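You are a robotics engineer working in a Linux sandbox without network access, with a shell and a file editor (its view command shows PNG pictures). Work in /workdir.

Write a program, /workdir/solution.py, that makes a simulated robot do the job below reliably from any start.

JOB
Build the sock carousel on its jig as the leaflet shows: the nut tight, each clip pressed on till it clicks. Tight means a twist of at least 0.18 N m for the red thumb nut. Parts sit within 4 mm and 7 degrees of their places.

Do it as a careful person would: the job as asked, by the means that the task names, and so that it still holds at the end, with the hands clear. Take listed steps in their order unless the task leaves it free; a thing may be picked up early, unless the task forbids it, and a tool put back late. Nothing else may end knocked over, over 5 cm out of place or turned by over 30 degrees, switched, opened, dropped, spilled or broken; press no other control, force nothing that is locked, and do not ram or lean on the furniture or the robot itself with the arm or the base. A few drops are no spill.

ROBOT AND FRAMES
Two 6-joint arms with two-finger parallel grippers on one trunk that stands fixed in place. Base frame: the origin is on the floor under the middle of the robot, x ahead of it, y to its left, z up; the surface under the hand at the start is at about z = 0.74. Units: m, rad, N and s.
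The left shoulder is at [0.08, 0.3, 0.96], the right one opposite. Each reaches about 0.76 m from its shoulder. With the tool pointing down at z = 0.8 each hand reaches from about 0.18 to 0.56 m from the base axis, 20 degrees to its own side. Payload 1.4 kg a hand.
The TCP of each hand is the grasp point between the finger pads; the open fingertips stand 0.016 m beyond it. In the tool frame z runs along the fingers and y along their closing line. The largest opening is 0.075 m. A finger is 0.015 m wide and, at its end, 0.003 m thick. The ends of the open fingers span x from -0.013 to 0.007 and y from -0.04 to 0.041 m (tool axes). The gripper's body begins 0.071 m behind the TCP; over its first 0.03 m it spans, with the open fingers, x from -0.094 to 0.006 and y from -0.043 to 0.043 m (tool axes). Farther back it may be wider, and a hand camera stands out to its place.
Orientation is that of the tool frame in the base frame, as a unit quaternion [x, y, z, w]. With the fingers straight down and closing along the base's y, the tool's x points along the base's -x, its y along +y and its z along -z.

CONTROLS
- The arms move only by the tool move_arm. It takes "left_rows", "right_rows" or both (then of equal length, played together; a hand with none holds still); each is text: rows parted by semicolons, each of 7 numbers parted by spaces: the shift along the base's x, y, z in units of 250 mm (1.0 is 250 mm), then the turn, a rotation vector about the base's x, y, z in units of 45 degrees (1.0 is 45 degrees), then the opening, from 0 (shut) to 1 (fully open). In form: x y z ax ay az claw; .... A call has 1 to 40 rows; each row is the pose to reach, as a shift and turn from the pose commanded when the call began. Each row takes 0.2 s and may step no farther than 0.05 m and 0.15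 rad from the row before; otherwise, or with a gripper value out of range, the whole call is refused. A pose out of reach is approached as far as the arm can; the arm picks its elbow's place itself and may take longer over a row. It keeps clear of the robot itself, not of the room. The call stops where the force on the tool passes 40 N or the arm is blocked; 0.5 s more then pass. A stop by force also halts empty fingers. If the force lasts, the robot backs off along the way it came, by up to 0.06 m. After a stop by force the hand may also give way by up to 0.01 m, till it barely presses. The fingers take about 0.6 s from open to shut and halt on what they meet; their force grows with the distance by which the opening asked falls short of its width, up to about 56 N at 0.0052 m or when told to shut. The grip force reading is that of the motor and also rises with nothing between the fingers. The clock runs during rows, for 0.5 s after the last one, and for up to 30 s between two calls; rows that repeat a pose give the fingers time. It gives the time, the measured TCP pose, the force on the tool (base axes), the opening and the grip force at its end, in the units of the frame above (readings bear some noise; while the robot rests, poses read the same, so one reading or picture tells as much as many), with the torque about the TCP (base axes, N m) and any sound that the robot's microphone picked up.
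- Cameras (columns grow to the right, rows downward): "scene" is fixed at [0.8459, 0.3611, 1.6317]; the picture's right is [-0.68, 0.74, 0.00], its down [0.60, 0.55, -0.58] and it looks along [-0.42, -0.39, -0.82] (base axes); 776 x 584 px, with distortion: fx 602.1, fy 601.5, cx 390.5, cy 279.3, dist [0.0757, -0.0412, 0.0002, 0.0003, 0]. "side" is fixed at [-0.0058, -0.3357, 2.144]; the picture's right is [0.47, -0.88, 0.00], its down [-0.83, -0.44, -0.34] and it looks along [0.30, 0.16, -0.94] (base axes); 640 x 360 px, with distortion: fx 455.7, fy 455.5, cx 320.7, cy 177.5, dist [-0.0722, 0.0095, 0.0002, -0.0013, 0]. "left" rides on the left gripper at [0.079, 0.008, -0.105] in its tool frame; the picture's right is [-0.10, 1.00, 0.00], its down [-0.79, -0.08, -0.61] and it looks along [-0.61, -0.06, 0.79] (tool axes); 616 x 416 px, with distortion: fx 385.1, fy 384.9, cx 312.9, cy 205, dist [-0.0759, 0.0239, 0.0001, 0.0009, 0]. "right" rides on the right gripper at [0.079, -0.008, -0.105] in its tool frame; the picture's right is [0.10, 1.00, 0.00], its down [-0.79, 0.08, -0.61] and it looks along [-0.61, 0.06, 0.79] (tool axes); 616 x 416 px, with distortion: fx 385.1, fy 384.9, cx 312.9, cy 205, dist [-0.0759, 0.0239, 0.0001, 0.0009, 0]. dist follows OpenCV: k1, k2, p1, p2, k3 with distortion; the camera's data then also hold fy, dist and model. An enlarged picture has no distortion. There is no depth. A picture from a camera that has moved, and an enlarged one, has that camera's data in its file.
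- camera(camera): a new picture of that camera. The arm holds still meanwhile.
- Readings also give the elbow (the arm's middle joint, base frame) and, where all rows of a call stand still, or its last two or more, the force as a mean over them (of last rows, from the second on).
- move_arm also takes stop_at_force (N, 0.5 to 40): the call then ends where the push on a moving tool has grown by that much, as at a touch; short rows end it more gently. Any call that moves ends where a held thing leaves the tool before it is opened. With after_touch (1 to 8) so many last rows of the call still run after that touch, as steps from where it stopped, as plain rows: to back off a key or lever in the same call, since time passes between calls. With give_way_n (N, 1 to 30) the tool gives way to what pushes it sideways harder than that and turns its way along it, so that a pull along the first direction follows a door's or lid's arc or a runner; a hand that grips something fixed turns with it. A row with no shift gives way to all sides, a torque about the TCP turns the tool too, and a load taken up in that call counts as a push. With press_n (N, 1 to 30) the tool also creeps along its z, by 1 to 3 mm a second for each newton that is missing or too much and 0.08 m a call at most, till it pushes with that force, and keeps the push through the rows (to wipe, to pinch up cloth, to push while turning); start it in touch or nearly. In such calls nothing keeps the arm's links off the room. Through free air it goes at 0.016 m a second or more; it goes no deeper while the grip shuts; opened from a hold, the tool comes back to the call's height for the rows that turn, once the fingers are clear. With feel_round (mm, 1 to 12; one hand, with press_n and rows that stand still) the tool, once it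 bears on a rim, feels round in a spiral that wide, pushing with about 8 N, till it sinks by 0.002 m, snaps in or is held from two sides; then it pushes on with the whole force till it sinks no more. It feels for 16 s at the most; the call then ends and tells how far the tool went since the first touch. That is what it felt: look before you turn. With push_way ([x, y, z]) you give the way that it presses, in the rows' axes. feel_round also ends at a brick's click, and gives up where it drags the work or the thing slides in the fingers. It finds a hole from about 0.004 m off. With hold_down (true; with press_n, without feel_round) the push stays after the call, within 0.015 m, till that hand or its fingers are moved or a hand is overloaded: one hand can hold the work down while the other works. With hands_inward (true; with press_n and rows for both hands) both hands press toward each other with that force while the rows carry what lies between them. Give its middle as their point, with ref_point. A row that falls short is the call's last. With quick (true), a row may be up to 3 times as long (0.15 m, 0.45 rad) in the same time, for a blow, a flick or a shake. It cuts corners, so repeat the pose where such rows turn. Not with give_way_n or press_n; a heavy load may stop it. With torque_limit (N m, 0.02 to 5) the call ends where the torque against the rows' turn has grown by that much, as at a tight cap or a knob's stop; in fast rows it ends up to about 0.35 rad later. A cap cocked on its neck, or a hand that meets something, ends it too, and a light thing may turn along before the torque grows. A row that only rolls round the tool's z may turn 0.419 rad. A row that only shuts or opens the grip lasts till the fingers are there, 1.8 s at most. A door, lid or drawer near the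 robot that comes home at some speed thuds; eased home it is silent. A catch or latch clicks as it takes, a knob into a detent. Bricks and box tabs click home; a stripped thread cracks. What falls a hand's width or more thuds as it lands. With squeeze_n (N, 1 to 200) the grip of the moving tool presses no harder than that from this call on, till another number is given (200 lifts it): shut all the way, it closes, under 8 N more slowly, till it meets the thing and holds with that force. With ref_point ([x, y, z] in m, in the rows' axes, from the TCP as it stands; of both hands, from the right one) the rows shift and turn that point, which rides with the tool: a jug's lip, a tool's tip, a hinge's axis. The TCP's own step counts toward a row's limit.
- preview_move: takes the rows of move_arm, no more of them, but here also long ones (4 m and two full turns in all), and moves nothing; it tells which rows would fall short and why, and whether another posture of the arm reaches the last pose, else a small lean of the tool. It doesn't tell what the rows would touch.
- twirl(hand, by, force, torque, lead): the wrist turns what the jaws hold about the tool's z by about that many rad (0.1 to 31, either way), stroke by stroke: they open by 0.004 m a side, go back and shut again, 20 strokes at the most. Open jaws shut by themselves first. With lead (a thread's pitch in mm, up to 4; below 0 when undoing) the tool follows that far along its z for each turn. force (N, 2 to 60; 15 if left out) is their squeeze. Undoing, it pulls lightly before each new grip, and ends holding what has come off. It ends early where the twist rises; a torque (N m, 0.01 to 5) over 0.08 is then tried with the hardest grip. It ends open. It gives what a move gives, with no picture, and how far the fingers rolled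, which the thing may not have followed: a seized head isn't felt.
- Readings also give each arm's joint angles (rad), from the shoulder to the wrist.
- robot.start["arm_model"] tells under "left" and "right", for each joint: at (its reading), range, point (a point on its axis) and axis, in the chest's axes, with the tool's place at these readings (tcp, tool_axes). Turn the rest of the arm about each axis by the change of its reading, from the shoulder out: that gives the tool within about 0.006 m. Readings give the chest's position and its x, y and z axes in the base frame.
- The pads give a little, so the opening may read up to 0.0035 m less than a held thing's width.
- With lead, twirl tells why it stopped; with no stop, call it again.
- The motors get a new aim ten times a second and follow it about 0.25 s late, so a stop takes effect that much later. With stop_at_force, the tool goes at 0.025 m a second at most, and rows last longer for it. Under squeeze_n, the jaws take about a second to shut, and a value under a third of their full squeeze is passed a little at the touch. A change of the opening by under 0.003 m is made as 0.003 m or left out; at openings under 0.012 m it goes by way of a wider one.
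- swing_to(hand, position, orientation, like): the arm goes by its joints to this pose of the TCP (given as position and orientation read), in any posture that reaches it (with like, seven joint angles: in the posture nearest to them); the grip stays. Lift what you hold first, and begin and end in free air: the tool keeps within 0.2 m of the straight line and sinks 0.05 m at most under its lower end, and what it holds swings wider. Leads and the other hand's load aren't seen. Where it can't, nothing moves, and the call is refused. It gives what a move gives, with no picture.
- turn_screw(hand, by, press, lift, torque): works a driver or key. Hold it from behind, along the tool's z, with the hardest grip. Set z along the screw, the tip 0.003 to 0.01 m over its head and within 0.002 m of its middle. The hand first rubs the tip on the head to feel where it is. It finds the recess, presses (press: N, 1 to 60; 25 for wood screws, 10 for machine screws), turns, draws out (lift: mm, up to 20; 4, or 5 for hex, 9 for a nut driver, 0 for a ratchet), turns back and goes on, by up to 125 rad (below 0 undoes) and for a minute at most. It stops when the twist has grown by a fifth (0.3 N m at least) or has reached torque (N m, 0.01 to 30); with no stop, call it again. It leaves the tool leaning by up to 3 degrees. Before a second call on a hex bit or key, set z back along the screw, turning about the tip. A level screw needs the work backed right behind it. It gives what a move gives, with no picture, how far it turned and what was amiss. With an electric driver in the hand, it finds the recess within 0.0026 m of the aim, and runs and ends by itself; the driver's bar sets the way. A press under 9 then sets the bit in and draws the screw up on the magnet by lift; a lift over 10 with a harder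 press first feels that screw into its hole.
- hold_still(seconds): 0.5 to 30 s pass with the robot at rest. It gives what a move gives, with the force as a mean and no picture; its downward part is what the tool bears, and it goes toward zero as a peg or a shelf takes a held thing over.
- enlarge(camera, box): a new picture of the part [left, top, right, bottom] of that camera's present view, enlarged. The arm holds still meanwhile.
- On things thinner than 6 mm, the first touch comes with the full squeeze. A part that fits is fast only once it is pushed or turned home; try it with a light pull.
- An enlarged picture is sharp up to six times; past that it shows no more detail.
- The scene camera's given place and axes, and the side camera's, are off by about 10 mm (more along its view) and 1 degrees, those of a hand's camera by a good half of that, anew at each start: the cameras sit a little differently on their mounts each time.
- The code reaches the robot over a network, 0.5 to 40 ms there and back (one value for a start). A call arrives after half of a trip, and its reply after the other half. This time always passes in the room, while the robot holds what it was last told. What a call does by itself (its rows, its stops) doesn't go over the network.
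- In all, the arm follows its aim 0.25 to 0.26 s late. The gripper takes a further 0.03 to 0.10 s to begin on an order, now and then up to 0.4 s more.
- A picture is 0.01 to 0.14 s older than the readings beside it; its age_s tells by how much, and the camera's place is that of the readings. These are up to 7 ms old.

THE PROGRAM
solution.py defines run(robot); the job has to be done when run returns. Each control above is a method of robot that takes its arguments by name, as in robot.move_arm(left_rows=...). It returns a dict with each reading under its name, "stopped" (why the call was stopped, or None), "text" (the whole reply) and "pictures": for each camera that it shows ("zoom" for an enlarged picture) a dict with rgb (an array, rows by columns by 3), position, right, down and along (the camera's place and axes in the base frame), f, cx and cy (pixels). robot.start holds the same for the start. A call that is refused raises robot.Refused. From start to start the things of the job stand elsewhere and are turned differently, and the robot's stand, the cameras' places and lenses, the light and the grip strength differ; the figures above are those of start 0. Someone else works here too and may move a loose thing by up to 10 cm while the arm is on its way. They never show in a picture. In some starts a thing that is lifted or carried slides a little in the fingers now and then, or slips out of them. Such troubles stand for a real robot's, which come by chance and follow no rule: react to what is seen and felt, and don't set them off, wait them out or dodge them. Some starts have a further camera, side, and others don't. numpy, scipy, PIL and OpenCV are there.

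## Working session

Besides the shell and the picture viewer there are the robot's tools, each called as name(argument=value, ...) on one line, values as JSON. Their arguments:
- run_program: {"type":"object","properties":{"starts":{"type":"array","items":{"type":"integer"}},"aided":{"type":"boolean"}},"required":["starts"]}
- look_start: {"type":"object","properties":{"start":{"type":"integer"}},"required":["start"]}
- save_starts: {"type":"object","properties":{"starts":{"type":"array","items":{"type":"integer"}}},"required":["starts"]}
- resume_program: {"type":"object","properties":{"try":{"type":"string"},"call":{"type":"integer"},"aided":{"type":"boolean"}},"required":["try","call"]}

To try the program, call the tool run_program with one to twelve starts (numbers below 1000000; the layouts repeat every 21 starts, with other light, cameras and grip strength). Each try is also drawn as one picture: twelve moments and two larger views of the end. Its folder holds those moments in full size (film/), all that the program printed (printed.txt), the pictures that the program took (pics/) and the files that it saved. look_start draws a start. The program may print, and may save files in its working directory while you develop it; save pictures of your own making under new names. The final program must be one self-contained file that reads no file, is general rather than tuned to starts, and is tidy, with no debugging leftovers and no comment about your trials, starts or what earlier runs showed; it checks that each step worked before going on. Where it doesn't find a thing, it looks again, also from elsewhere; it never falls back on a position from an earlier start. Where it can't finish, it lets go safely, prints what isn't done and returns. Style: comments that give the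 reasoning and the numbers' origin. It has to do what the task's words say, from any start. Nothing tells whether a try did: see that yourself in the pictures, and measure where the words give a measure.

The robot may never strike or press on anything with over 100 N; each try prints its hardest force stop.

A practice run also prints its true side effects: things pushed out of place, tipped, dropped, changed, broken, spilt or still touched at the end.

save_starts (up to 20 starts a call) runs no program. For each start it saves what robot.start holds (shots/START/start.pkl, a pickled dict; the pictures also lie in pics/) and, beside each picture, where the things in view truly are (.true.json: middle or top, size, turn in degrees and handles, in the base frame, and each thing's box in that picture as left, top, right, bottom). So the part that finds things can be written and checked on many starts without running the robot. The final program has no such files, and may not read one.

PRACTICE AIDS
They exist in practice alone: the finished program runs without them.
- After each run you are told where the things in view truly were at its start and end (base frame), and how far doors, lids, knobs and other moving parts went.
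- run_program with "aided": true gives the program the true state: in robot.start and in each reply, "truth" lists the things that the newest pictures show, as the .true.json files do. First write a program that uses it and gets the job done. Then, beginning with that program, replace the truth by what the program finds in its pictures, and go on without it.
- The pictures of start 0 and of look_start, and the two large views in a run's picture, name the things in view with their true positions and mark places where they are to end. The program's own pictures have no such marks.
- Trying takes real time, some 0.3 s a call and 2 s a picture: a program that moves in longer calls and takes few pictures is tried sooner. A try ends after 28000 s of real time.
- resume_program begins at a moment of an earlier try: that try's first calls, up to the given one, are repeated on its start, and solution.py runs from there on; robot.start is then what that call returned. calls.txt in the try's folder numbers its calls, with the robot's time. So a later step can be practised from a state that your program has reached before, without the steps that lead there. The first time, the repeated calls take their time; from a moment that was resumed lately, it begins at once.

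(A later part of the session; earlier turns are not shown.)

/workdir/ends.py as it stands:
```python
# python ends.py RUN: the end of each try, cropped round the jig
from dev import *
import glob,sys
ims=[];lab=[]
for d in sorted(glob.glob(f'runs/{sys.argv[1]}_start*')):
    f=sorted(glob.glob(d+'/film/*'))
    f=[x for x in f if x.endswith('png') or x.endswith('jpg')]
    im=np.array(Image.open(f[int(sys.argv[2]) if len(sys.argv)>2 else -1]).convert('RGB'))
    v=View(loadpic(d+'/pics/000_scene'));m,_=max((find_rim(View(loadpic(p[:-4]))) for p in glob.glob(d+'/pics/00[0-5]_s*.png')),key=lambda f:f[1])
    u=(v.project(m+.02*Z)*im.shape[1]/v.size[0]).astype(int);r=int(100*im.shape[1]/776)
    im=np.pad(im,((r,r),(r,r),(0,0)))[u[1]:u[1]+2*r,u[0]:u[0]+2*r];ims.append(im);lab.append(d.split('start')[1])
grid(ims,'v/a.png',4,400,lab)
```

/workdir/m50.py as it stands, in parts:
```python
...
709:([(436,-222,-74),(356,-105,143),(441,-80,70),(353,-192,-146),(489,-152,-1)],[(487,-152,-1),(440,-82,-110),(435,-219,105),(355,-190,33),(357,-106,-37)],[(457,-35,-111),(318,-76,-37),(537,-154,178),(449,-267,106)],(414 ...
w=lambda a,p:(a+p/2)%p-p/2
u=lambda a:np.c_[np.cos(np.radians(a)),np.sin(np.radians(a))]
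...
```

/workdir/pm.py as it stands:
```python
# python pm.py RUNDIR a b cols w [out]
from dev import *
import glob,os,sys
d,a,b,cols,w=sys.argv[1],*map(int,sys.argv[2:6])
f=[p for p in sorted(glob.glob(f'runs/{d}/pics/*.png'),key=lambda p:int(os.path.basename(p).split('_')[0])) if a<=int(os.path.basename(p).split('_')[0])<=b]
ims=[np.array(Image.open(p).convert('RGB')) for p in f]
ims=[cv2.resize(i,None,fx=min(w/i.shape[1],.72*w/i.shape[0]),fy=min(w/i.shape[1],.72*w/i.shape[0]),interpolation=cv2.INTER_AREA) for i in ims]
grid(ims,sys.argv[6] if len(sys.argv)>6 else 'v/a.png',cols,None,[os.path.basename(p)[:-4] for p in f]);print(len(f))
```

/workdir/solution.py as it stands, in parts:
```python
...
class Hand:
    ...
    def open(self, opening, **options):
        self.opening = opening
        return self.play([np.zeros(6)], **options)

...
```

run_program(starts=[710,711,712,713,714,715,716,717,718,719])

```text
start 710: the program ran to its end; ended at 1525 s after 1092 calls; force stops 0; side effects: none; picture: runs/051_start710/film.png
truly, at the start (base frame, m): carousel arm middle [0.416, 0.261, 0.75], turned 15.0 degrees; carousel arm middle [0.563, 0.234, 0.75], turned 167.0 degrees; carousel arm middle [0.588, 0.159, 0.75], turned -18.0 degrees; carousel arm middle [0.322, 0.144, 0.75], turned -138.0 degrees; carousel arm middle [0.464, 0.541, 0.75], turned 177.0 degrees; clamp disc middle [0.475, 0.392, 0.746], turned -28.0 degrees; red thumb nut middle [0.3, 0.346, 0.748], turned -165.0 degrees; yellow sock clip middle [0.318, 0.027, 0.746], turned 119.0 degrees; yellow sock clip middle [0.641, -0.112, 0.746], turned 63.0 degrees; yellow sock clip middle [0.379, -0.382, 0.746], turned -52.0 degrees; yellow sock clip middle [0.539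, -0.151, 0.746], turned -47.0 degrees; yellow sock clip middle [0.529, -0.411, 0.746], turned -55.0 degrees; blue sock clip middle [0.601, -0.258, 0.755], turned 3.0 degrees; blue sock clip middle [0.463, -0.203, 0.748], turned 31.0 degrees; blue sock clip middle [0.451, -0.288, 0.76], turned -22.0 degrees; blue sock clip middle [0.266, -0.27, 0.748], turned 98.0 degrees
truly, at the end (base frame, m): carousel arm middle [0.538, 0.003, 0.83], turned 2.0 degrees; carousel arm middle [0.407, -0.046, 0.83], turned -141.0 degrees; carousel arm middle [0.492, -0.069, 0.83], turned -68.0 degrees; carousel arm middle [0.483, 0.072, 0.83], turned 75.0 degrees; carousel arm middle [0.403, 0.042, 0.83], turned 146.0 degrees; clamp disc middle [0.464, 0.0, 0.838], turned -51.0 degrees; red thumb nut middle [0.464, 0.001, 0.852], turned -122.0 degrees; yellow sock clip middle [0.405, 0.041, 0.856], turned 146.0 degrees; yellow sock clip middle [0.483, 0.069, 0.856], turned -104.0 degrees; yellow sock clip middle [0.491, -0.067, 0.856], turned -70.0 degrees; yellow sock clip middle [0.409, -0.045, 0.856], turned -141.0 degrees; yellow sock clip middle [0.536, 0.003, 0.856], turned -179.0 degrees; blue sock clip middle [0.496, 0.118, 0.86], turned -102.0 degrees; blue sock clip middle [0.37, -0.076, 0.86], turned -141.0 degrees; blue sock clip middle [0.509, -0.113, 0.86], turned -72.0 degrees; blue sock clip middle [0.586, 0.005, 0.86], turned -178.0 degrees
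The carousel is built.

start 711: the program ran to its end; ended at 1722 s after 1095 calls; force stops 0; side effects: none; picture: runs/051_start711/film.png
truly, at the start (base frame, m): carousel arm middle [0.514, 0.142, 0.75], turned 42.0 degrees; carousel arm middle [0.538, -0.144, 0.75], turned -93.0 degrees; carousel arm middle [0.293, 0.174, 0.75], turned -115.0 degrees; carousel arm middle [0.227, 0.423, 0.75], turned -3.0 degrees; carousel arm middle [0.472, 0.26, 0.75], turned -169.0 degrees; clamp disc middle [0.232, 0.059, 0.746], turned 35.0 degrees; red thumb nut middle [0.187, 0.261, 0.748], turned -128.0 degrees; yellow sock clip middle [0.492, -0.275, 0.746], turned 35.0 degrees; yellow sock clip middle [0.199, -0.31, 0.746], turned 33.0 degrees; yellow sock clip middle [0.234, -0.292, 0.746], turned 133.0 degrees; yellow sock clip middle [0.175, -0.397, 0.746], turned 97.0 degrees; yellow sock clip middle [0.272, -0.421, 0.758], turned 50.0 degrees; blue sock clip middle [0.347, -0.368, 0.76], turned -139.0 degrees; blue sock clip middle [0.18, -0.132, 0.748], turned 160.0 degrees; blue sock clip middle [0.358, -0.269, 0.748], turned -62.0 degrees; blue sock clip middle [0.441, -0.45, 0.76], turned -173.0 degrees
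truly, at the end (base frame, m): carousel arm middle [0.301, -0.14, 0.83], turned -149.0 degrees; carousel arm middle [0.382, -0.173, 0.83], turned -76.0 degrees; carousel arm middle [0.439, -0.107, 0.83], turned -4.0 degrees; carousel arm middle [0.392, -0.033, 0.83], turned 68.0 degrees; carousel arm middle [0.307, -0.054, 0.83], turned 140.0 degrees; clamp disc middle [0.364, -0.102, 0.838], turned 31.0 degrees; red thumb nut middle [0.364, -0.102, 0.852], turned 43.0 degrees; yellow sock clip middle [0.308, -0.055, 0.856], turned -40.0 degrees; yellow sock clip middle [0.303, -0.139, 0.856], turned 31.0 degrees; yellow sock clip middle [0.382, -0.171, 0.856], turned 104.0 degrees; yellow sock clip middle [0.391, -0.035, 0.856], turned -112.0 degrees; yellow sock clip middle [0.437, -0.107, 0.856], turned -3.0 degrees; blue sock clip middle [0.26, -0.165, 0.86], turned 32.0 degrees; blue sock clip middle [0.394, -0.219, 0.86], turned 104.0 degrees; blue sock clip middle [0.27, -0.023, 0.86], turned -41.0 degrees; blue sock clip middle [0.41, 0.011, 0.86], turned -112.0 degrees
The carousel is built.

start 712: the program ran to its end; ended at 1726 s after 1210 calls; force stops 0; side effects: none; picture: runs/051_start712/film.png
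truly, at the start (base frame, m): carousel arm middle [0.63, 0.205, 0.75], turned -128.0 degrees; carousel arm middle [0.401, 0.269, 0.75], turned 36.0 degrees; carousel arm middle [0.499, 0.521, 0.75], turned 177.0 degrees; carousel arm middle [0.442, 0.407, 0.75], turned 34.0 degrees; carousel arm middle [0.276, 0.527, 0.75], turned -80.0 degrees; clamp disc middle [0.265, 0.199, 0.746], turned 173.0 degrees; red thumb nut middle [0.256, 0.332, 0.748], turned -23.0 degrees; yellow sock clip middle [0.504, -0.327, 0.747], turned -94.0 degrees; yellow sock clip middle [0.518, -0.069, 0.746], turned 139.0 degrees; yellow sock clip middle [0.423, -0.343, 0.746], turned -79.0 degrees; yellow sock clip middle [0.441, -0.246, 0.758], turned -144.0 degrees; yellow sock clip middle [0.607, 0.019, 0.746], turned -172.0 degrees; blue sock clip middle [0.223, -0.296, 0.748], turned -66.0 degrees; blue sock clip middle [0.596, -0.255, 0.748], turned 108.0 degrees; blue sock clip middle [0.382, -0.363, 0.748], turned -156.0 degrees; blue sock clip middle [0.365, -0.141, 0.748], turned -86.0 degrees
truly, at the end (base frame, m): carousel arm middle [0.358, 0.003, 0.83], turned -139.0 degrees; carousel arm middle [0.442, -0.017, 0.83], turned -68.0 degrees; carousel arm middle [0.352, 0.092, 0.83], turned 147.0 degrees; carousel arm middle [0.489, 0.056, 0.83], turned 4.0 degrees; carousel arm middle [0.433, 0.124, 0.83], turned 76.0 degrees; clamp disc middle [0.415, 0.052, 0.838], turned -180.0 degrees; red thumb nut middle [0.414, 0.052, 0.852], turned -8.0 degrees; yellow sock clip middle [0.432, 0.122, 0.856], turned 77.0 degrees; yellow sock clip middle [0.354, 0.091, 0.856], turned -32.0 degrees; yellow sock clip middle [0.441, -0.015, 0.856], turned 111.0 degrees; yellow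 sock clip middle [0.36, 0.005, 0.856], turned -139.0 degrees; yellow sock clip middle [0.487, 0.056, 0.856], turned -176.0 degrees; blue sock clip middle [0.46, -0.062, 0.86], turned -67.0 degrees; blue sock clip middle [0.444, 0.171, 0.86], turned -104.0 degrees; blue sock clip middle [0.537, 0.059, 0.86], turned 5.0 degrees; blue sock clip middle [0.312, 0.118, 0.86], turned -32.0 degrees
The carousel is built.

start 713: the program ran to its end; ended at 1453 s after 1008 calls; force stops 0; side effects: none; picture: runs/051_start713/film.png
truly, at the start (base frame, m): carousel arm middle [0.359, 0.267, 0.75], turned -154.0 degrees; carousel arm middle [0.361, -0.001, 0.75], turned 177.0 degrees; carousel arm middle [0.276, 0.148, 0.75], turned 153.0 degrees; carousel arm middle [0.611, -0.081, 0.75], turned -78.0 degrees; carousel arm middle [0.628, 0.221, 0.75], turned -102.0 degrees; clamp disc middle [0.526, -0.016, 0.746], turned 8.0 degrees; red thumb nut middle [0.229, -0.039, 0.748], turned 89.0 degrees; yellow sock clip middle [0.416, -0.453, 0.758], turned 116.0 degrees; yellow sock clip middle [0.246, -0.522, 0.746], turned -167.0 degrees; yellow sock clip middle [0.215, -0.105, 0.746], turned -8.0 degrees; yellow sock clip middle [0.567, -0.365, 0.746], turned -55.0 degrees; yellow sock clip middle [0.297, -0.525, 0.746], turned -35.0 degrees; blue sock clip middle [0.487, -0.327, 0.748], turned -90.0 degrees; blue sock clip middle [0.551, -0.313, 0.748], turned 27.0 degrees; blue sock clip middle [0.304, -0.345, 0.748], turned 92.0 degrees; blue sock clip middle [0.602, -0.414, 0.748], turned -133.0 degrees
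truly, at the end (base frame, m): carousel arm middle [0.352, -0.107, 0.83], turned 147.0 degrees; carousel arm middle [0.439, -0.218, 0.83], turned -71.0 degrees; carousel arm middle [0.489, -0.145, 0.83], turned 3.0 degrees; carousel arm middle [0.434, -0.076, 0.83], turned 76.0 degrees; carousel arm middle [0.357, -0.195, 0.83], turned -140.0 degrees; clamp disc middle [0.414, -0.149, 0.838], turned 10.0 degrees; red thumb nut middle [0.414, -0.148, 0.852], turned 100.0 degrees; yellow sock clip middle [0.359, -0.193, 0.856], turned 40.0 degrees; yellow sock clip middle [0.486, -0.145, 0.856], turned 4.0 degrees; yellow sock clip middle [0.354, -0.108, 0.856], turned -34.0 degrees; yellow sock clip middle [0.438, -0.216, 0.856], turned -71.0 degrees; yellow sock clip middle [0.433, -0.078, 0.856], turned -104.0 degrees; blue sock clip middle [0.312, -0.081, 0.86], turned -33.0 degrees; blue sock clip middle [0.455, -0.263, 0.86], turned 109.0 degrees; blue sock clip middle [0.321, -0.225, 0.86], turned -142.0 degrees; blue sock clip middle [0.446, -0.03, 0.86], turned 75.0 degrees
Setback: the right arm can't reach a pose
The carousel is built.

start 714: the program ran to its end; ended at 1587 s after 1130 calls; force stops 0; side effects: none; picture: runs/051_start714/film.png
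truly, at the start (base frame, m): carousel arm middle [0.434, 0.199, 0.75], turned 5.0 degrees; carousel arm middle [0.537, 0.332, 0.75], turned -11.0 degrees; carousel arm middle [0.607, 0.035, 0.75], turned -87.0 degrees; carousel arm middle [0.379, 0.094, 0.75], turned -87.0 degrees; carousel arm middle [0.385, 0.268, 0.75], turned -34.0 degrees; clamp disc middle [0.618, 0.261, 0.746], turned 115.0 degrees; red thumb nut middle [0.516, 0.119, 0.748], turned 167.0 degrees; yellow sock clip middle [0.361, -0.33, 0.758], turned 73.0 degrees; yellow sock clip middle [0.316, -0.515, 0.746], turned -21.0 degrees; yellow sock clip middle [0.406, -0.431, 0.758], turned 133.0 degrees; yellow sock clip middle [0.272, -0.455, 0.746], turned 54.0 degrees; yellow sock clip middle [0.526, -0.336, 0.758], turned -19.0 degrees; blue sock clip middle [0.477, -0.512, 0.748], turned -100.0 degrees; blue sock clip middle [0.453, -0.486, 0.748], turned 69.0 degrees; blue sock clip middle [0.354, -0.279, 0.748], turned 44.0 degrees; blue sock clip middle [0.611, -0.252, 0.748], turned -55.0 degrees
truly, at the end (base frame, m): carousel arm middle [0.494, -0.033, 0.83], turned 66.0 degrees; carousel arm middle [0.539, -0.106, 0.83], turned -4.0 degrees; carousel arm middle [0.401, -0.139, 0.83], turned -149.0 degrees; carousel arm middle [0.408, -0.054, 0.83], turned 140.0 degrees; carousel arm middle [0.482, -0.174, 0.83], turned -76.0 degrees; clamp disc middle [0.464, -0.101, 0.838], turned 109.0 degrees; red thumb nut middle [0.464, -0.101, 0.852], turned 172.0 degrees; yellow sock clip middle [0.403, -0.138, 0.856], turned -149.0 degrees; yellow sock clip middle [0.537, -0.106, 0.856], turned 176.0 degrees; yellow sock clip middle [0.482, -0.172, 0.856], turned 104.0 degrees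; yellow sock clip middle [0.493, -0.035, 0.856], turned -114.0 degrees; yellow sock clip middle [0.41, -0.055, 0.856], turned -40.0 degrees; blue sock clip middle [0.513, 0.011, 0.86], turned -113.0 degrees; blue sock clip middle [0.494, -0.22, 0.86], turned -76.0 degrees; blue sock clip middle [0.372, -0.023, 0.86], turned 141.0 degrees; blue sock clip middle [0.36, -0.164, 0.86], turned 31.0 degrees
The carousel is built.

start 715: the program ran to its end; ended at 1488 s after 930 calls; force stops 0; side effects: none; picture: runs/051_start715/film.png
truly, at the start (base frame, m): carousel arm middle [0.299, 0.226, 0.75], turned -39.0 degrees; carousel arm middle [0.486, 0.536, 0.75], turned 127.0 degrees; carousel arm middle [0.037, 0.61, 0.75], turned 163.0 degrees; carousel arm middle [0.275, 0.702, 0.75], turned -2.0 degrees; carousel arm middle [0.241, 0.398, 0.75], turned 52.0 degrees; clamp disc middle [0.325, 0.492, 0.746], turned 9.0 degrees; red thumb nut middle [0.174, 0.63, 0.748], turned -80.0 degrees; yellow sock clip middle [0.32, 0.157, 0.746], turned 45.0 degrees; yellow sock clip middle [0.444, 0.119, 0.746], turned 129.0 degrees; yellow sock clip middle [0.648, 0.155, 0.758], turned 91.0 degrees; yellow sock clip middle [0.673, 0.003, 0.746], turned 64.0 degrees; yellow sock clip middle [0.649, -0.022, 0.746], turned 89.0 degrees; blue sock clip middle [0.754, 0.178, 0.748], turned -78.0 degrees; blue sock clip middle [0.577, -0.083, 0.748], turned -170.0 degrees; blue sock clip middle [0.549, 0.139, 0.76], turned -60.0 degrees; blue sock clip middle [0.631, 0.372, 0.748], turned -133.0 degrees
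truly, at the end (base frame, m): carousel arm middle [0.325, 0.319, 0.83], turned -172.0 degrees; carousel arm middle [0.368, 0.396, 0.83], turned 115.0 degrees; carousel arm middle [0.464, 0.294, 0.83], turned -28.0 degrees; carousel arm middle [0.384, 0.256, 0.83], turned -101.0 degrees; carousel arm middle [0.454, 0.379, 0.83], turned 42.0 degrees; clamp disc middle [0.398, 0.329, 0.838], turned -19.0 degrees; red thumb nut middle [0.399, 0.329, 0.852], turned -96.0 degrees; yellow sock clip middle [0.462, 0.295, 0.856], turned 152.0 degrees; yellow sock clip middle [0.369, 0.394, 0.856], turned -65.0 degrees; yellow sock clip middle [0.453, 0.377, 0.856], turned -138.0 degrees; yellow sock clip middle [0.459, 0.424, 0.746], turned 121.0 degrees; yellow sock clip middle [0.385, 0.258, 0.856], turned 79.0 degrees; blue sock clip middle [0.676, 0.289, 0.748], turned -134.0 degrees; blue sock clip middle [0.577, -0.083, 0.748], turned -170.0 degrees; blue sock clip middle [0.549, 0.139, 0.76], turned -60.0 degrees; blue sock clip middle [0.631, 0.372, 0.748], turned -133.0 degrees
Stopped: no further yellow clip is to be found
Not done: fit 1 x yellow clip; fit 5 x blue clip

start 716: the program ran to its end; ended at 1358 s after 979 calls; force stops 0; side effects: none; picture: runs/051_start716/film.png
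truly, at the start (base frame, m): carousel arm middle [0.364, 0.24, 0.75], turned 120.0 degrees; carousel arm middle [0.477, 0.269, 0.75], turned 130.0 degrees; carousel arm middle [0.332, 0.343, 0.75], turned -161.0 degrees; carousel arm middle [0.223, 0.476, 0.75], turned 22.0 degrees; carousel arm middle [0.417, 0.485, 0.75], turned 81.0 degrees; clamp disc middle [0.335, 0.455, 0.746], turned -21.0 degrees; red thumb nut middle [0.636, 0.311, 0.748], turned 156.0 degrees; yellow sock clip middle [0.434, -0.33, 0.747], turned -133.0 degrees; yellow sock clip middle [0.178, -0.096, 0.746], turned 103.0 degrees; yellow sock clip middle [0.504, -0.066, 0.746], turned 2.0 degrees; yellow sock clip middle [0.478, -0.246, 0.758], turned -16.0 degrees; yellow sock clip middle [0.327, -0.152, 0.746], turned 2.0 degrees; blue sock clip middle [0.382, -0.259, 0.76], turned -76.0 degrees; blue sock clip middle [0.316, -0.355, 0.748], turned -64.0 degrees; blue sock clip middle [0.178, -0.334, 0.748], turned 47.0 degrees; blue sock clip middle [0.526, -0.149, 0.748], turned -86.0 degrees
truly, at the end (base frame, m): carousel arm middle [0.439, 0.044, 0.83], turned -4.0 degrees; carousel arm middle [0.301, 0.009, 0.83], turned -148.0 degrees; carousel arm middle [0.306, 0.095, 0.83], turned 142.0 degrees; carousel arm middle [0.391, 0.119, 0.83], turned 69.0 degrees; carousel arm middle [0.384, -0.023, 0.83], turned -75.0 degrees; clamp disc middle [0.364, 0.049, 0.838], turned -18.0 degrees; red thumb nut middle [0.364, 0.049, 0.852], turned 166.0 degrees; yellow sock clip middle [0.39, 0.117, 0.856], turned -111.0 degrees; yellow sock clip middle [0.436, 0.045, 0.856], turned 178.0 degrees; yellow sock clip middle [0.303, 0.011, 0.856], turned 31.0 degrees; yellow sock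 clip middle [0.383, -0.021, 0.856], turned -77.0 degrees; yellow sock clip middle [0.308, 0.094, 0.856], turned -39.0 degrees; blue sock clip middle [0.269, 0.125, 0.86], turned -40.0 degrees; blue sock clip middle [0.408, 0.163, 0.86], turned -112.0 degrees; blue sock clip middle [0.486, 0.041, 0.86], turned -3.0 degrees; blue sock clip middle [0.396, -0.069, 0.86], turned -75.0 degrees
The carousel is built.

start 717: the program ran to its end; ended at 1321 s after 770 calls; force stops 0; side effects: none; picture: runs/051_start717/film.png
truly, at the start (base frame, m): carousel arm middle [0.354, 0.239, 0.75], turned 179.0 degrees; carousel arm middle [0.322, 0.042, 0.75], turned -89.0 degrees; carousel arm middle [0.63, 0.099, 0.75], turned 32.0 degrees; carousel arm middle [0.431, 0.444, 0.75], turned 88.0 degrees; carousel arm middle [0.531, 0.481, 0.75], turned 40.0 degrees; clamp disc middle [0.48, 0.239, 0.746], turned -125.0 degrees; red thumb nut middle [0.677, 0.269, 0.748], turned -111.0 degrees; yellow sock clip middle [0.498, -0.13, 0.746], turned 21.0 degrees; yellow sock clip middle [0.331, -0.056, 0.746], turned 109.0 degrees; yellow sock clip middle [0.375, -0.332, 0.747], turned -1.0 degrees; yellow sock clip middle [0.426, -0.105, 0.746], turned 148.0 degrees; yellow sock clip middle [0.604, -0.195, 0.746], turned -87.0 degrees; blue sock clip middle [0.272, -0.07, 0.748], turned -94.0 degrees; blue sock clip middle [0.393, -0.237, 0.76], turned 52.0 degrees; blue sock clip middle [0.314, -0.217, 0.76], turned 144.0 degrees; blue sock clip middle [0.62, -0.07, 0.748], turned 178.0 degrees
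truly, at the end (base frame, m): carousel arm middle [0.405, 0.094, 0.83], turned 140.0 degrees; carousel arm middle [0.482, -0.024, 0.83], turned -76.0 degrees; carousel arm middle [0.537, 0.062, 0.75], turned 32.0 degrees; carousel arm middle [0.401, 0.007, 0.83], turned -148.0 degrees; carousel arm middle [0.537, 0.044, 0.83], turned -4.0 degrees; clamp disc middle [0.48, 0.239, 0.746], turned -125.0 degrees; red thumb nut middle [0.677, 0.269, 0.748], turned -111.0 degrees; yellow sock clip middle [0.498, -0.13, 0.746], turned 21.0 degrees; yellow sock clip middle [0.331, -0.056, 0.746], turned 109.0 degrees; yellow sock clip middle [0.375, -0.332, 0.747], turned -1.0 degrees; yellow sock clip middle [0.426, -0.105, 0.746], turned 148.0 degrees; yellow sock clip middle [0.416, -0.561, 0.746], turned 149.0 degrees; blue sock clip middle [0.272, -0.07, 0.748], turned -94.0 degrees; blue sock clip middle [0.393, -0.237, 0.76], turned 52.0 degrees; blue sock clip middle [0.314, -0.217, 0.76], turned 144.0 degrees; blue sock clip middle [0.62, -0.07, 0.748], turned 178.0 degrees
Setback: the arm doesn't go on
Stopped: no further arm is to be found
Not done: fit 1 x arm; fit 1 x clamp disc; fit 1 x thumb nut; tighten the nut; fit 5 x yellow clip; fit 5 x blue clip

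start 718: the program ran to its end; ended at 1693 s after 1247 calls; force stops 1, the hardest at 40 N; side effects: none; picture: runs/051_start718/film.png
truly, at the start (base frame, m): carousel arm middle [0.449, 0.454, 0.75], turned -5.0 degrees; carousel arm middle [0.54, 0.573, 0.75], turned 8.0 degrees; carousel arm middle [0.301, 0.498, 0.75], turned 85.0 degrees; carousel arm middle [0.607, 0.346, 0.75], turned -97.0 degrees; carousel arm middle [0.333, 0.647, 0.75], turned 160.0 degrees; clamp disc middle [0.389, 0.518, 0.746], turned -77.0 degrees; red thumb nut middle [0.406, 0.779, 0.748], turned 77.0 degrees; yellow sock clip middle [0.583, -0.122, 0.746], turned 49.0 degrees; yellow sock clip middle [0.614, 0.047, 0.746], turned -18.0 degrees; yellow sock clip middle [0.413, -0.121, 0.746], turned 155.0 degrees; yellow sock clip middle [0.347, 0.168, 0.746], turned -179.0 degrees; yellow sock clip middle [0.506, -0.08, 0.746], turned -108.0 degrees; blue sock clip middle [0.471, 0.06, 0.76], turned -51.0 degrees; blue sock clip middle [0.291, 0.287, 0.748], turned 149.0 degrees; blue sock clip middle [0.542, 0.022, 0.76], turned -6.0 degrees; blue sock clip middle [0.255, 0.052, 0.748], turned -144.0 degrees
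truly, at the end (base frame, m): carousel arm middle [0.484, 0.374, 0.83], turned 74.0 degrees; carousel arm middle [0.539, 0.305, 0.83], turned 2.0 degrees; carousel arm middle [0.49, 0.232, 0.83], turned -69.0 degrees; carousel arm middle [0.406, 0.256, 0.83], turned -142.0 degrees; carousel arm middle [0.402, 0.342, 0.83], turned 148.0 degrees; clamp disc middle [0.463, 0.302, 0.838], turned -69.0 degrees; red thumb nut middle [0.464, 0.302, 0.852], turned 94.0 degrees; yellow sock clip middle [0.484, 0.371, 0.856], turned -107.0 degrees; yellow sock clip middle [0.408, 0.258, 0.856], turned -141.0 degrees; yellow sock clip middle [0.537, 0.305, 0.856], turned -179.0 degrees; yellow sock clip middle [0.404, 0.341, 0.856], turned -32.0 degrees; yellow sock clip middle [0.489, 0.234, 0.856], turned 111.0 degrees; blue sock clip middle [0.369, 0.226, 0.86], turned 38.0 degrees; blue sock clip middle [0.362, 0.367, 0.86], turned -32.0 degrees; blue sock clip middle [0.498, 0.42, 0.86], turned -106.0 degrees; blue sock clip middle [0.587, 0.307, 0.86], turned 3.0 degrees
Setback: the fingers didn't close on the arm
Setback: the fingers didn't close on the arm
Setback: the left arm can't reach a pose
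The carousel is built.

start 719: the program ran to its end; ended at 1374 s after 943 calls; force stops 0; side effects: none; picture: runs/051_start719/film.png
truly, at the start (base frame, m): carousel arm middle [0.366, 0.421, 0.75], turned -1.0 degrees; carousel arm middle [0.551, 0.193, 0.75], turned -22.0 degrees; carousel arm middle [0.578, 0.35, 0.75], turned -170.0 degrees; carousel arm middle [0.401, 0.307, 0.75], turned -99.0 degrees; carousel arm middle [0.397, 0.57, 0.75], turned -87.0 degrees; clamp disc middle [0.271, 0.346, 0.746], turned 104.0 degrees; red thumb nut middle [0.337, 0.339, 0.748], turned -106.0 degrees; yellow sock clip middle [0.36, -0.081, 0.746], turned 153.0 degrees; yellow sock clip middle [0.332, -0.329, 0.746], turned 134.0 degrees; yellow sock clip middle [0.438, -0.368, 0.746], turned -45.0 degrees; yellow sock clip middle [0.27, -0.232, 0.758], turned -112.0 degrees; yellow sock clip middle [0.572, -0.023, 0.746], turned 98.0 degrees; blue sock clip middle [0.322, -0.236, 0.76], turned 117.0 degrees; blue sock clip middle [0.235, -0.084, 0.748], turned -77.0 degrees; blue sock clip middle [0.244, -0.032, 0.748], turned 115.0 degrees; blue sock clip middle [0.453, -0.226, 0.76], turned -115.0 degrees
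truly, at the end (base frame, m): carousel arm middle [0.489, 0.056, 0.83], turned 4.0 degrees; carousel arm middle [0.441, -0.017, 0.83], turned -69.0 degrees; carousel arm middle [0.356, 0.005, 0.83], turned -142.0 degrees; carousel arm middle [0.434, 0.124, 0.83], turned 75.0 degrees; carousel arm middle [0.352, 0.092, 0.83], turned 147.0 degrees; clamp disc middle [0.415, 0.051, 0.838], turned 118.0 degrees; red thumb nut middle [0.414, 0.052, 0.852], turned 9.0 degrees; yellow sock clip middle [0.358, 0.006, 0.856], turned -142.0 degrees; yellow sock clip middle [0.44, -0.015, 0.856], turned 110.0 degrees; yellow sock clip middle [0.487, 0.056, 0.856], turned 3.0 degrees; yellow sock clip middle [0.434, 0.121, 0.856], turned -105.0 degrees; yellow sock clip middle [0.354, 0.091, 0.856], turned -34.0 degrees; blue sock clip middle [0.459, -0.062, 0.86], turned -69.0 degrees; blue sock clip middle [0.319, -0.025, 0.86], turned 39.0 degrees; blue sock clip middle [0.313, 0.118, 0.86], turned -33.0 degrees; blue sock clip middle [0.447, 0.17, 0.86], turned -106.0 degrees
The carousel is built.
```

```bash
cd /workdir && cmp solution.py sol_051.py; grep -n "is to be found" -B32 -A4 solution.py | cut -c1-190; sed -n '/def tour/,/^    def /p;/def track_down/,/^    def /p' solution.py; grep -n -E "^(RIM|JIG)[A-Z_, ]* =" solution.py; OMP_NUM_THREADS=1 python ends.py 051
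```

```text
1700-        """Calibrates both arms on the jig, and finds all that lies round it."""
1701-        self.locate_jig()
1702-        for hand in sorted(self.hands.values(), key=lambda hand: norm(arm_base(hand.name) - self.jig[:3, 3])):
1703-            self.calibrate(hand)
1704-            self.travel(hand, self.PARKED)
1705-        fixed = self.fixed_views()
1706-        for view in fixed:
1707-            self.sight_jig(view)
1708-        for view in fixed:
1709-            view.pose = self.calibration.camera(view)
1710-        self.place_board(fixed)
1711-        self.leaflet = find_leaflet(fixed, self.table)
1712-        views = list(self.tour(self.spots((-0.23, 0.32), (-0.48, 0.57))))
1713-        self.place_board(fixed + views)
1714-        while views:
1715-            self.observe(views.pop(0))
1716-        self.hub = self.jig
1717-
1718-    def search(self, kind, radius, wanted):
1719-        """Looks about, first round the place where a part was last seen, till that many of its kind are known."""
1720-        spots = self.spots((-0.23, 0.43), (-0.68, 0.69))
1721-        distances = np.linalg.norm((spots - self.last_seen)[:, :2], axis=1)
1722-        near = distances < max(radius, np.sort(distances)[50])
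1723-        views = self.tour(spots[near], 0.02 + np.exp(-(distances[near] / 0.15) ** 2))
1724-        while sum(part.kind is kind for part in self.parts) < wanted and (view := next(views, None)):
1725-            self.observe(view)
1726-
1727-    def find(self, kind):
1728-        for _ in range(3):
1729-            if not self.loose(kind):
1730-                self.search(kind, np.inf, len(self.fitted(kind)) + 1)
1731-        if not self.loose(kind):
1732:            raise Lacking(f"no further {kind.name} is to be found")
1733-
1734-
1735-# ---------------------------------------------------------------- choosing grasps
1736-
    def tour(self, spots, weights=1.0):
        """Yields pictures that look down on the spots from about 0.35 m, till all are seen."""
        views = [view for hand in self.hands.values()
                 for view in self.outlooks(hand, spots[self.random.integers(len(spots), size=50)], (0.3, 0.45), 3)]
        for view in views:
            rays = spots - view.pose[:3, 3]
            distance = np.linalg.norm(rays, axis=1)
            view.shown = self.in_sight(view, spots, 25) & (distance < 0.56) & (-rays[:, 2] > 0.62 * distance)
        todo = np.ones(len(spots), bool)
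        while views := [view for view in views if (view.shown & todo).sum() >= 5]:
            view = max(views, key=lambda v: ((v.shown & todo) * weights).sum() / (2 + np.abs(v.q - self.hands[v.camera].q).max()))
            yield self.look_from(view)
            todo &= ~view.shown

    def close_up(self, points, landmarks=None):
    def track_down(self, hand):
        """Finds a part that has left the fingers: straight under them, or else near by."""
        part, hand.held = hand.held, None
        part.place = self.landed(part.kind, hand.tool @ hand.grip)
        self.last_seen, known = part.middle, sum(other.kind is part.kind for other in self.parts)
        hand.open(max(hand.width, 20 * MM) + 10 * MM)
        with contextlib.suppress(Trouble):
            hand.slide(hand.step_to(backed(hand.tool, HOVER)))
        if not self.visit(part):
            self.search(part.kind, 0.25, known)

    def recover(self):
618:JIG_TOP = TABLE + 80 * MM
630:RIM = Shape([post(128.2, -10.4, -2, n=96)], [(circle(65.9, -2, n=64), Z)])
764:JIG_SOLIDS = [solid_post(130, -12, 0), solid_post(117, -80, -12), solid_post(31.5, 0, 6), solid_post(24, 0, 9), solid_post(4, 0, 35)]
```

View /workdir/v/a.png

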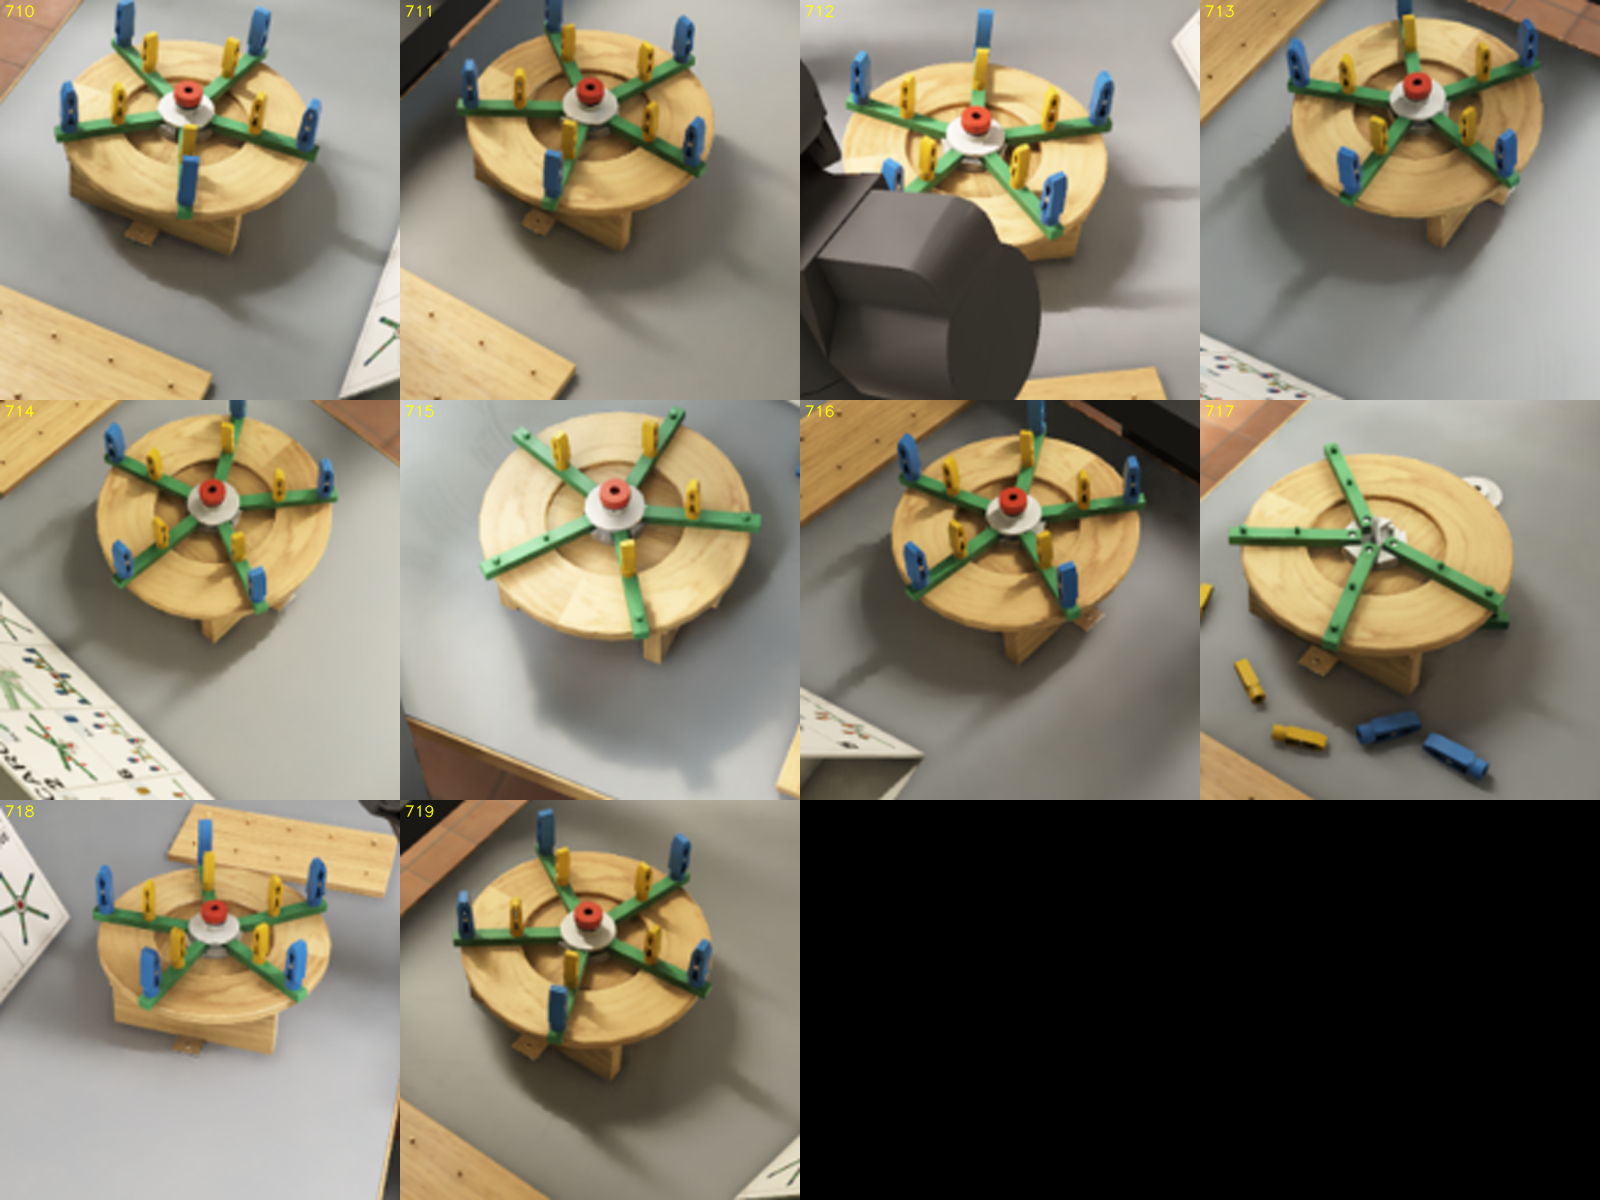

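```bash
cd /workdir && for d in runs/050_* runs/051_*; do echo $d $(stat -c %y $d/solution.py $d/pics/000_scene.png $d/printed.txt $d/film.png | cut -c12-19); done
```

```text
runs/050_start700 15:05:46 00:00:00 15:45:22 00:00:00
runs/050_start701 15:05:48 00:00:00 15:50:18 00:00:00
runs/050_start702 15:05:05 00:00:00 15:44:54 00:00:00
runs/050_start703 15:05:06 00:00:00 15:47:42 00:00:00
runs/050_start704 15:05:48 00:00:00 15:49:16 00:00:00
runs/050_start705 15:05:49 00:00:00 15:45:54 00:00:00
runs/050_start706 15:05:06 00:00:00 15:50:24 00:00:00
runs/050_start707 15:06:24 00:00:00 16:00:23 00:00:00
runs/050_start708 15:05:06 00:00:00 15:46:06 00:00:00
runs/050_start709 15:06:26 00:00:00 15:44:56 00:00:00
runs/051_start710 16:16:44 00:00:00 17:01:48 00:00:00
runs/051_start711 16:14:32 00:00:00 17:06:45 00:00:00
runs/051_start712 16:16:37 00:00:00 17:06:08 00:00:00
runs/051_start713 16:14:29 00:00:00 17:01:27 00:00:00
runs/051_start714 16:15:31 00:00:00 17:03:21 00:00:00
runs/051_start715 16:15:38 00:00:00 16:58:22 00:00:00
runs/051_start716 16:15:32 00:00:00 16:57:49 00:00:00
runs/051_start717 16:14:32 00:00:00 16:48:31 00:00:00
runs/051_start718 16:14:31 00:00:00 17:05:51 00:00:00
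runs/051_start719 16:15:34 00:00:00 16:57:50 00:00:00
```

```bash
cd /workdir && python - <<'E'
s=open('m50.py').read()
a,b=s.index('D={'),s.index('w=lambda')
D='''D={
710:([(538,3,2),(407,-46,-141),(492,-69,-68),(483,72,75),(403,42,146)],[(405,41,146),(483,69,-104),(491,-67,-70),(409,-45,-141),(536,3,-179)],[(496,118,-102),(370,-76,-141),(509,-113,-72),(586,5,-178)],0),
711:([(301,-140,-149),(382,-173,-76),(439,-107,-4),(392,-33,68),(307,-54,140)],[(308,-55,-40),(303,-139,31),(382,-171,104),(391,-35,-112),(437,-107,-3)],[(260,-165,32),(394,-219,104),(270,-23,-41),(410,11,-112)],0),
712:([(358,3,-139),(442,-17,-68),(352,92,147),(489,56,4),(433,124,76)],[(432,122,77),(354,91,-32),(441,-15,111),(360,5,-139),(487,56,-176)],[(460,-62,-67),(444,171,-104),(537,59,5),(312,118,-32)],0),
713:([(352,-107,147),(439,-218,-71),(489,-145,3),(434,-76,76),(357,-195,-140)],[(359,-193,40),(486,-145,4),(354,-108,-34),(438,-216,-71),(433,-78,-104)],[(312,-81,-33),(455,-263,109),(321,-225,-142),(446,-30,75)],0),
714:([(494,-33,66),(539,-106,-4),(401,-139,-149),(408,-54,140),(482,-174,-76)],[(403,-138,-149),(537,-106,176),(482,-172,104),(493,-35,-114),(410,-55,-40)],[(513,11,-113),(494,-220,-76),(372,-23,141),(360,-164,31)],0),
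716:([(439,44,-4),(301,9,-148),(306,95,142),(391,119,69),(384,-23,-75)],[(390,117,-111),(436,45,178),(303,11,31),(383,-21,-77),(308,94,-39)],[(269,125,-40),(408,163,-112),(486,41,-3),(396,-69,-75)],0),
718:([(484,374,74),(539,305,2),(490,232,-69),(406,256,-142),(402,342,148)],[(484,371,-107),(408,258,-141),(537,305,-179),(404,341,-32),(489,234,111)],[(369,226,38),(362,367,-32),(498,420,-106),(587,307,3)],0),
719:([(489,56,4),(441,-17,-69),(356,5,-142),(434,124,75),(352,92,147)],[(358,6,-142),(440,-15,110),(487,56,3),(434,121,-105),(354,91,-34)],[(459,-62,-69),(319,-25,39),(313,118,-33),(447,170,-106)],0)}
'''
exec(s[:a]+D+s[b:])
E
ls runs/051_start715/pics/*.png | xargs -n1 basename | sort -n | awk -F_ '$1>640' | tr '\n' ' '; OMP_NUM_THREADS=1 python pm.py 051_start715 700 880 8 200 v/b.png; cmp solution.py runs/051_start710/solution.py && echo unchanged
```

```text
710 hub yaw 2.8 | vs hub: arm 1.6mm 1° yel 1.9mm 2° blue 1.9mm 3° | on arm: yel 1.2mm 2° blue 1.1mm 4° | vs yaw 0: arm 4.9mm 4° blue 7.6mm 6°
711 hub yaw -4.0 | vs hub: arm 1.4mm 1° yel 1.4mm 1° blue 1.9mm 1° | on arm: yel 0.6mm 1° blue 0.7mm 1° | vs yaw 0: arm 6.2mm 5° blue 10.1mm 5°
712 hub yaw 3.1 | vs hub: arm 2.1mm 2° yel 2.2mm 2° blue 2.3mm 2° | on arm: yel 0.8mm 1° blue 0.7mm 1° | vs yaw 0: arm 6.1mm 5° blue 8.9mm 5°
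713 hub yaw 1.2 | vs hub: arm 2.7mm 3° yel 2.7mm 3° blue 5.1mm 2° | on arm: yel 1.0mm 1° blue 1.1mm 2° | vs yaw 0: arm 4.2mm 4° blue 7.6mm 3°
714 hub yaw -4.4 | vs hub: arm 1.6mm 2° yel 1.6mm 2° blue 2.3mm 1° | on arm: yel 0.5mm 0° blue 0.8mm 1° | vs yaw 0: arm 7.0mm 6° blue 11.5mm 5°
716 hub yaw -2.8 | vs hub: arm 1.4mm 1° yel 2.1mm 2° blue 2.4mm 1° | on arm: yel 1.3mm 2° blue 0.9mm 2° | vs yaw 0: arm 5.0mm 4° blue 8.1mm 4°
718 hub yaw 2.4 | vs hub: arm 1.6mm 2° yel 1.6mm 2° blue 3.1mm 2° | on arm: yel 1.2mm 1° blue 0.9mm 1° | vs yaw 0: arm 4.4mm 4° blue 7.8mm 4°
719 hub yaw 3.1 | vs hub: arm 1.4mm 1° yel 1.6mm 1° blue 1.8mm 1° | on arm: yel 1.2mm 1° blue 1.3mm 1° | vs yaw 0: arm 4.4mm 4° blue 7.3mm 3°
641_zoom.png 651_left.png 652_zoom.png 659_zoom.png 667_left.png 668_zoom.png 677_zoom.png 681_zoom.png 694_left.png 695_zoom.png 702_zoom.png 710_left.png 711_zoom.png 719_zoom.png 727_left.png 728_zoom.png 737_zoom.png 740_zoom.png 752_left.png 753_zoom.png 761_zoom.png 771_left.png 772_zoom.png 778_zoom.png 785_left.png 786_zoom.png 795_zoom.png 806_zoom.png 809_zoom.png 819_left.png 822_left.png 825_right.png 829_left.png 831_left.png 833_left.png 835_left.png 838_left.png 840_left.png 842_left.png 844_left.png 846_left.png 849_left.png 851_left.png 853_left.png 857_right.png 861_left.png 864_left.png 866_left.png 868_left.png 872_right.png 874_right.png 876_right.png 878_right.png 882_left.png 884_left.png 887_right.png 890_left.png 892_left.png 894_left.png 896_left.png 898_left.png 900_left.png 903_left.png 905_left.png 908_left.png 911_left.png 913_left.png 916_right.png 919_left.png 921_left.png 923_left.png 925_left.png 927_left.png 930_left.png 932_left.png 934_left.png 936_left.png 938_left.png 943_right.png 948_left.png 950_left.png 952_left.png 954_left.png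 957_left.png 959_left.png 962_right.png 965_left.png 967_left.png 970_left.png 972_left.png 974_left.png 977_right.png 980_left.png 983_right.png 987_left.png 43
unchanged
```

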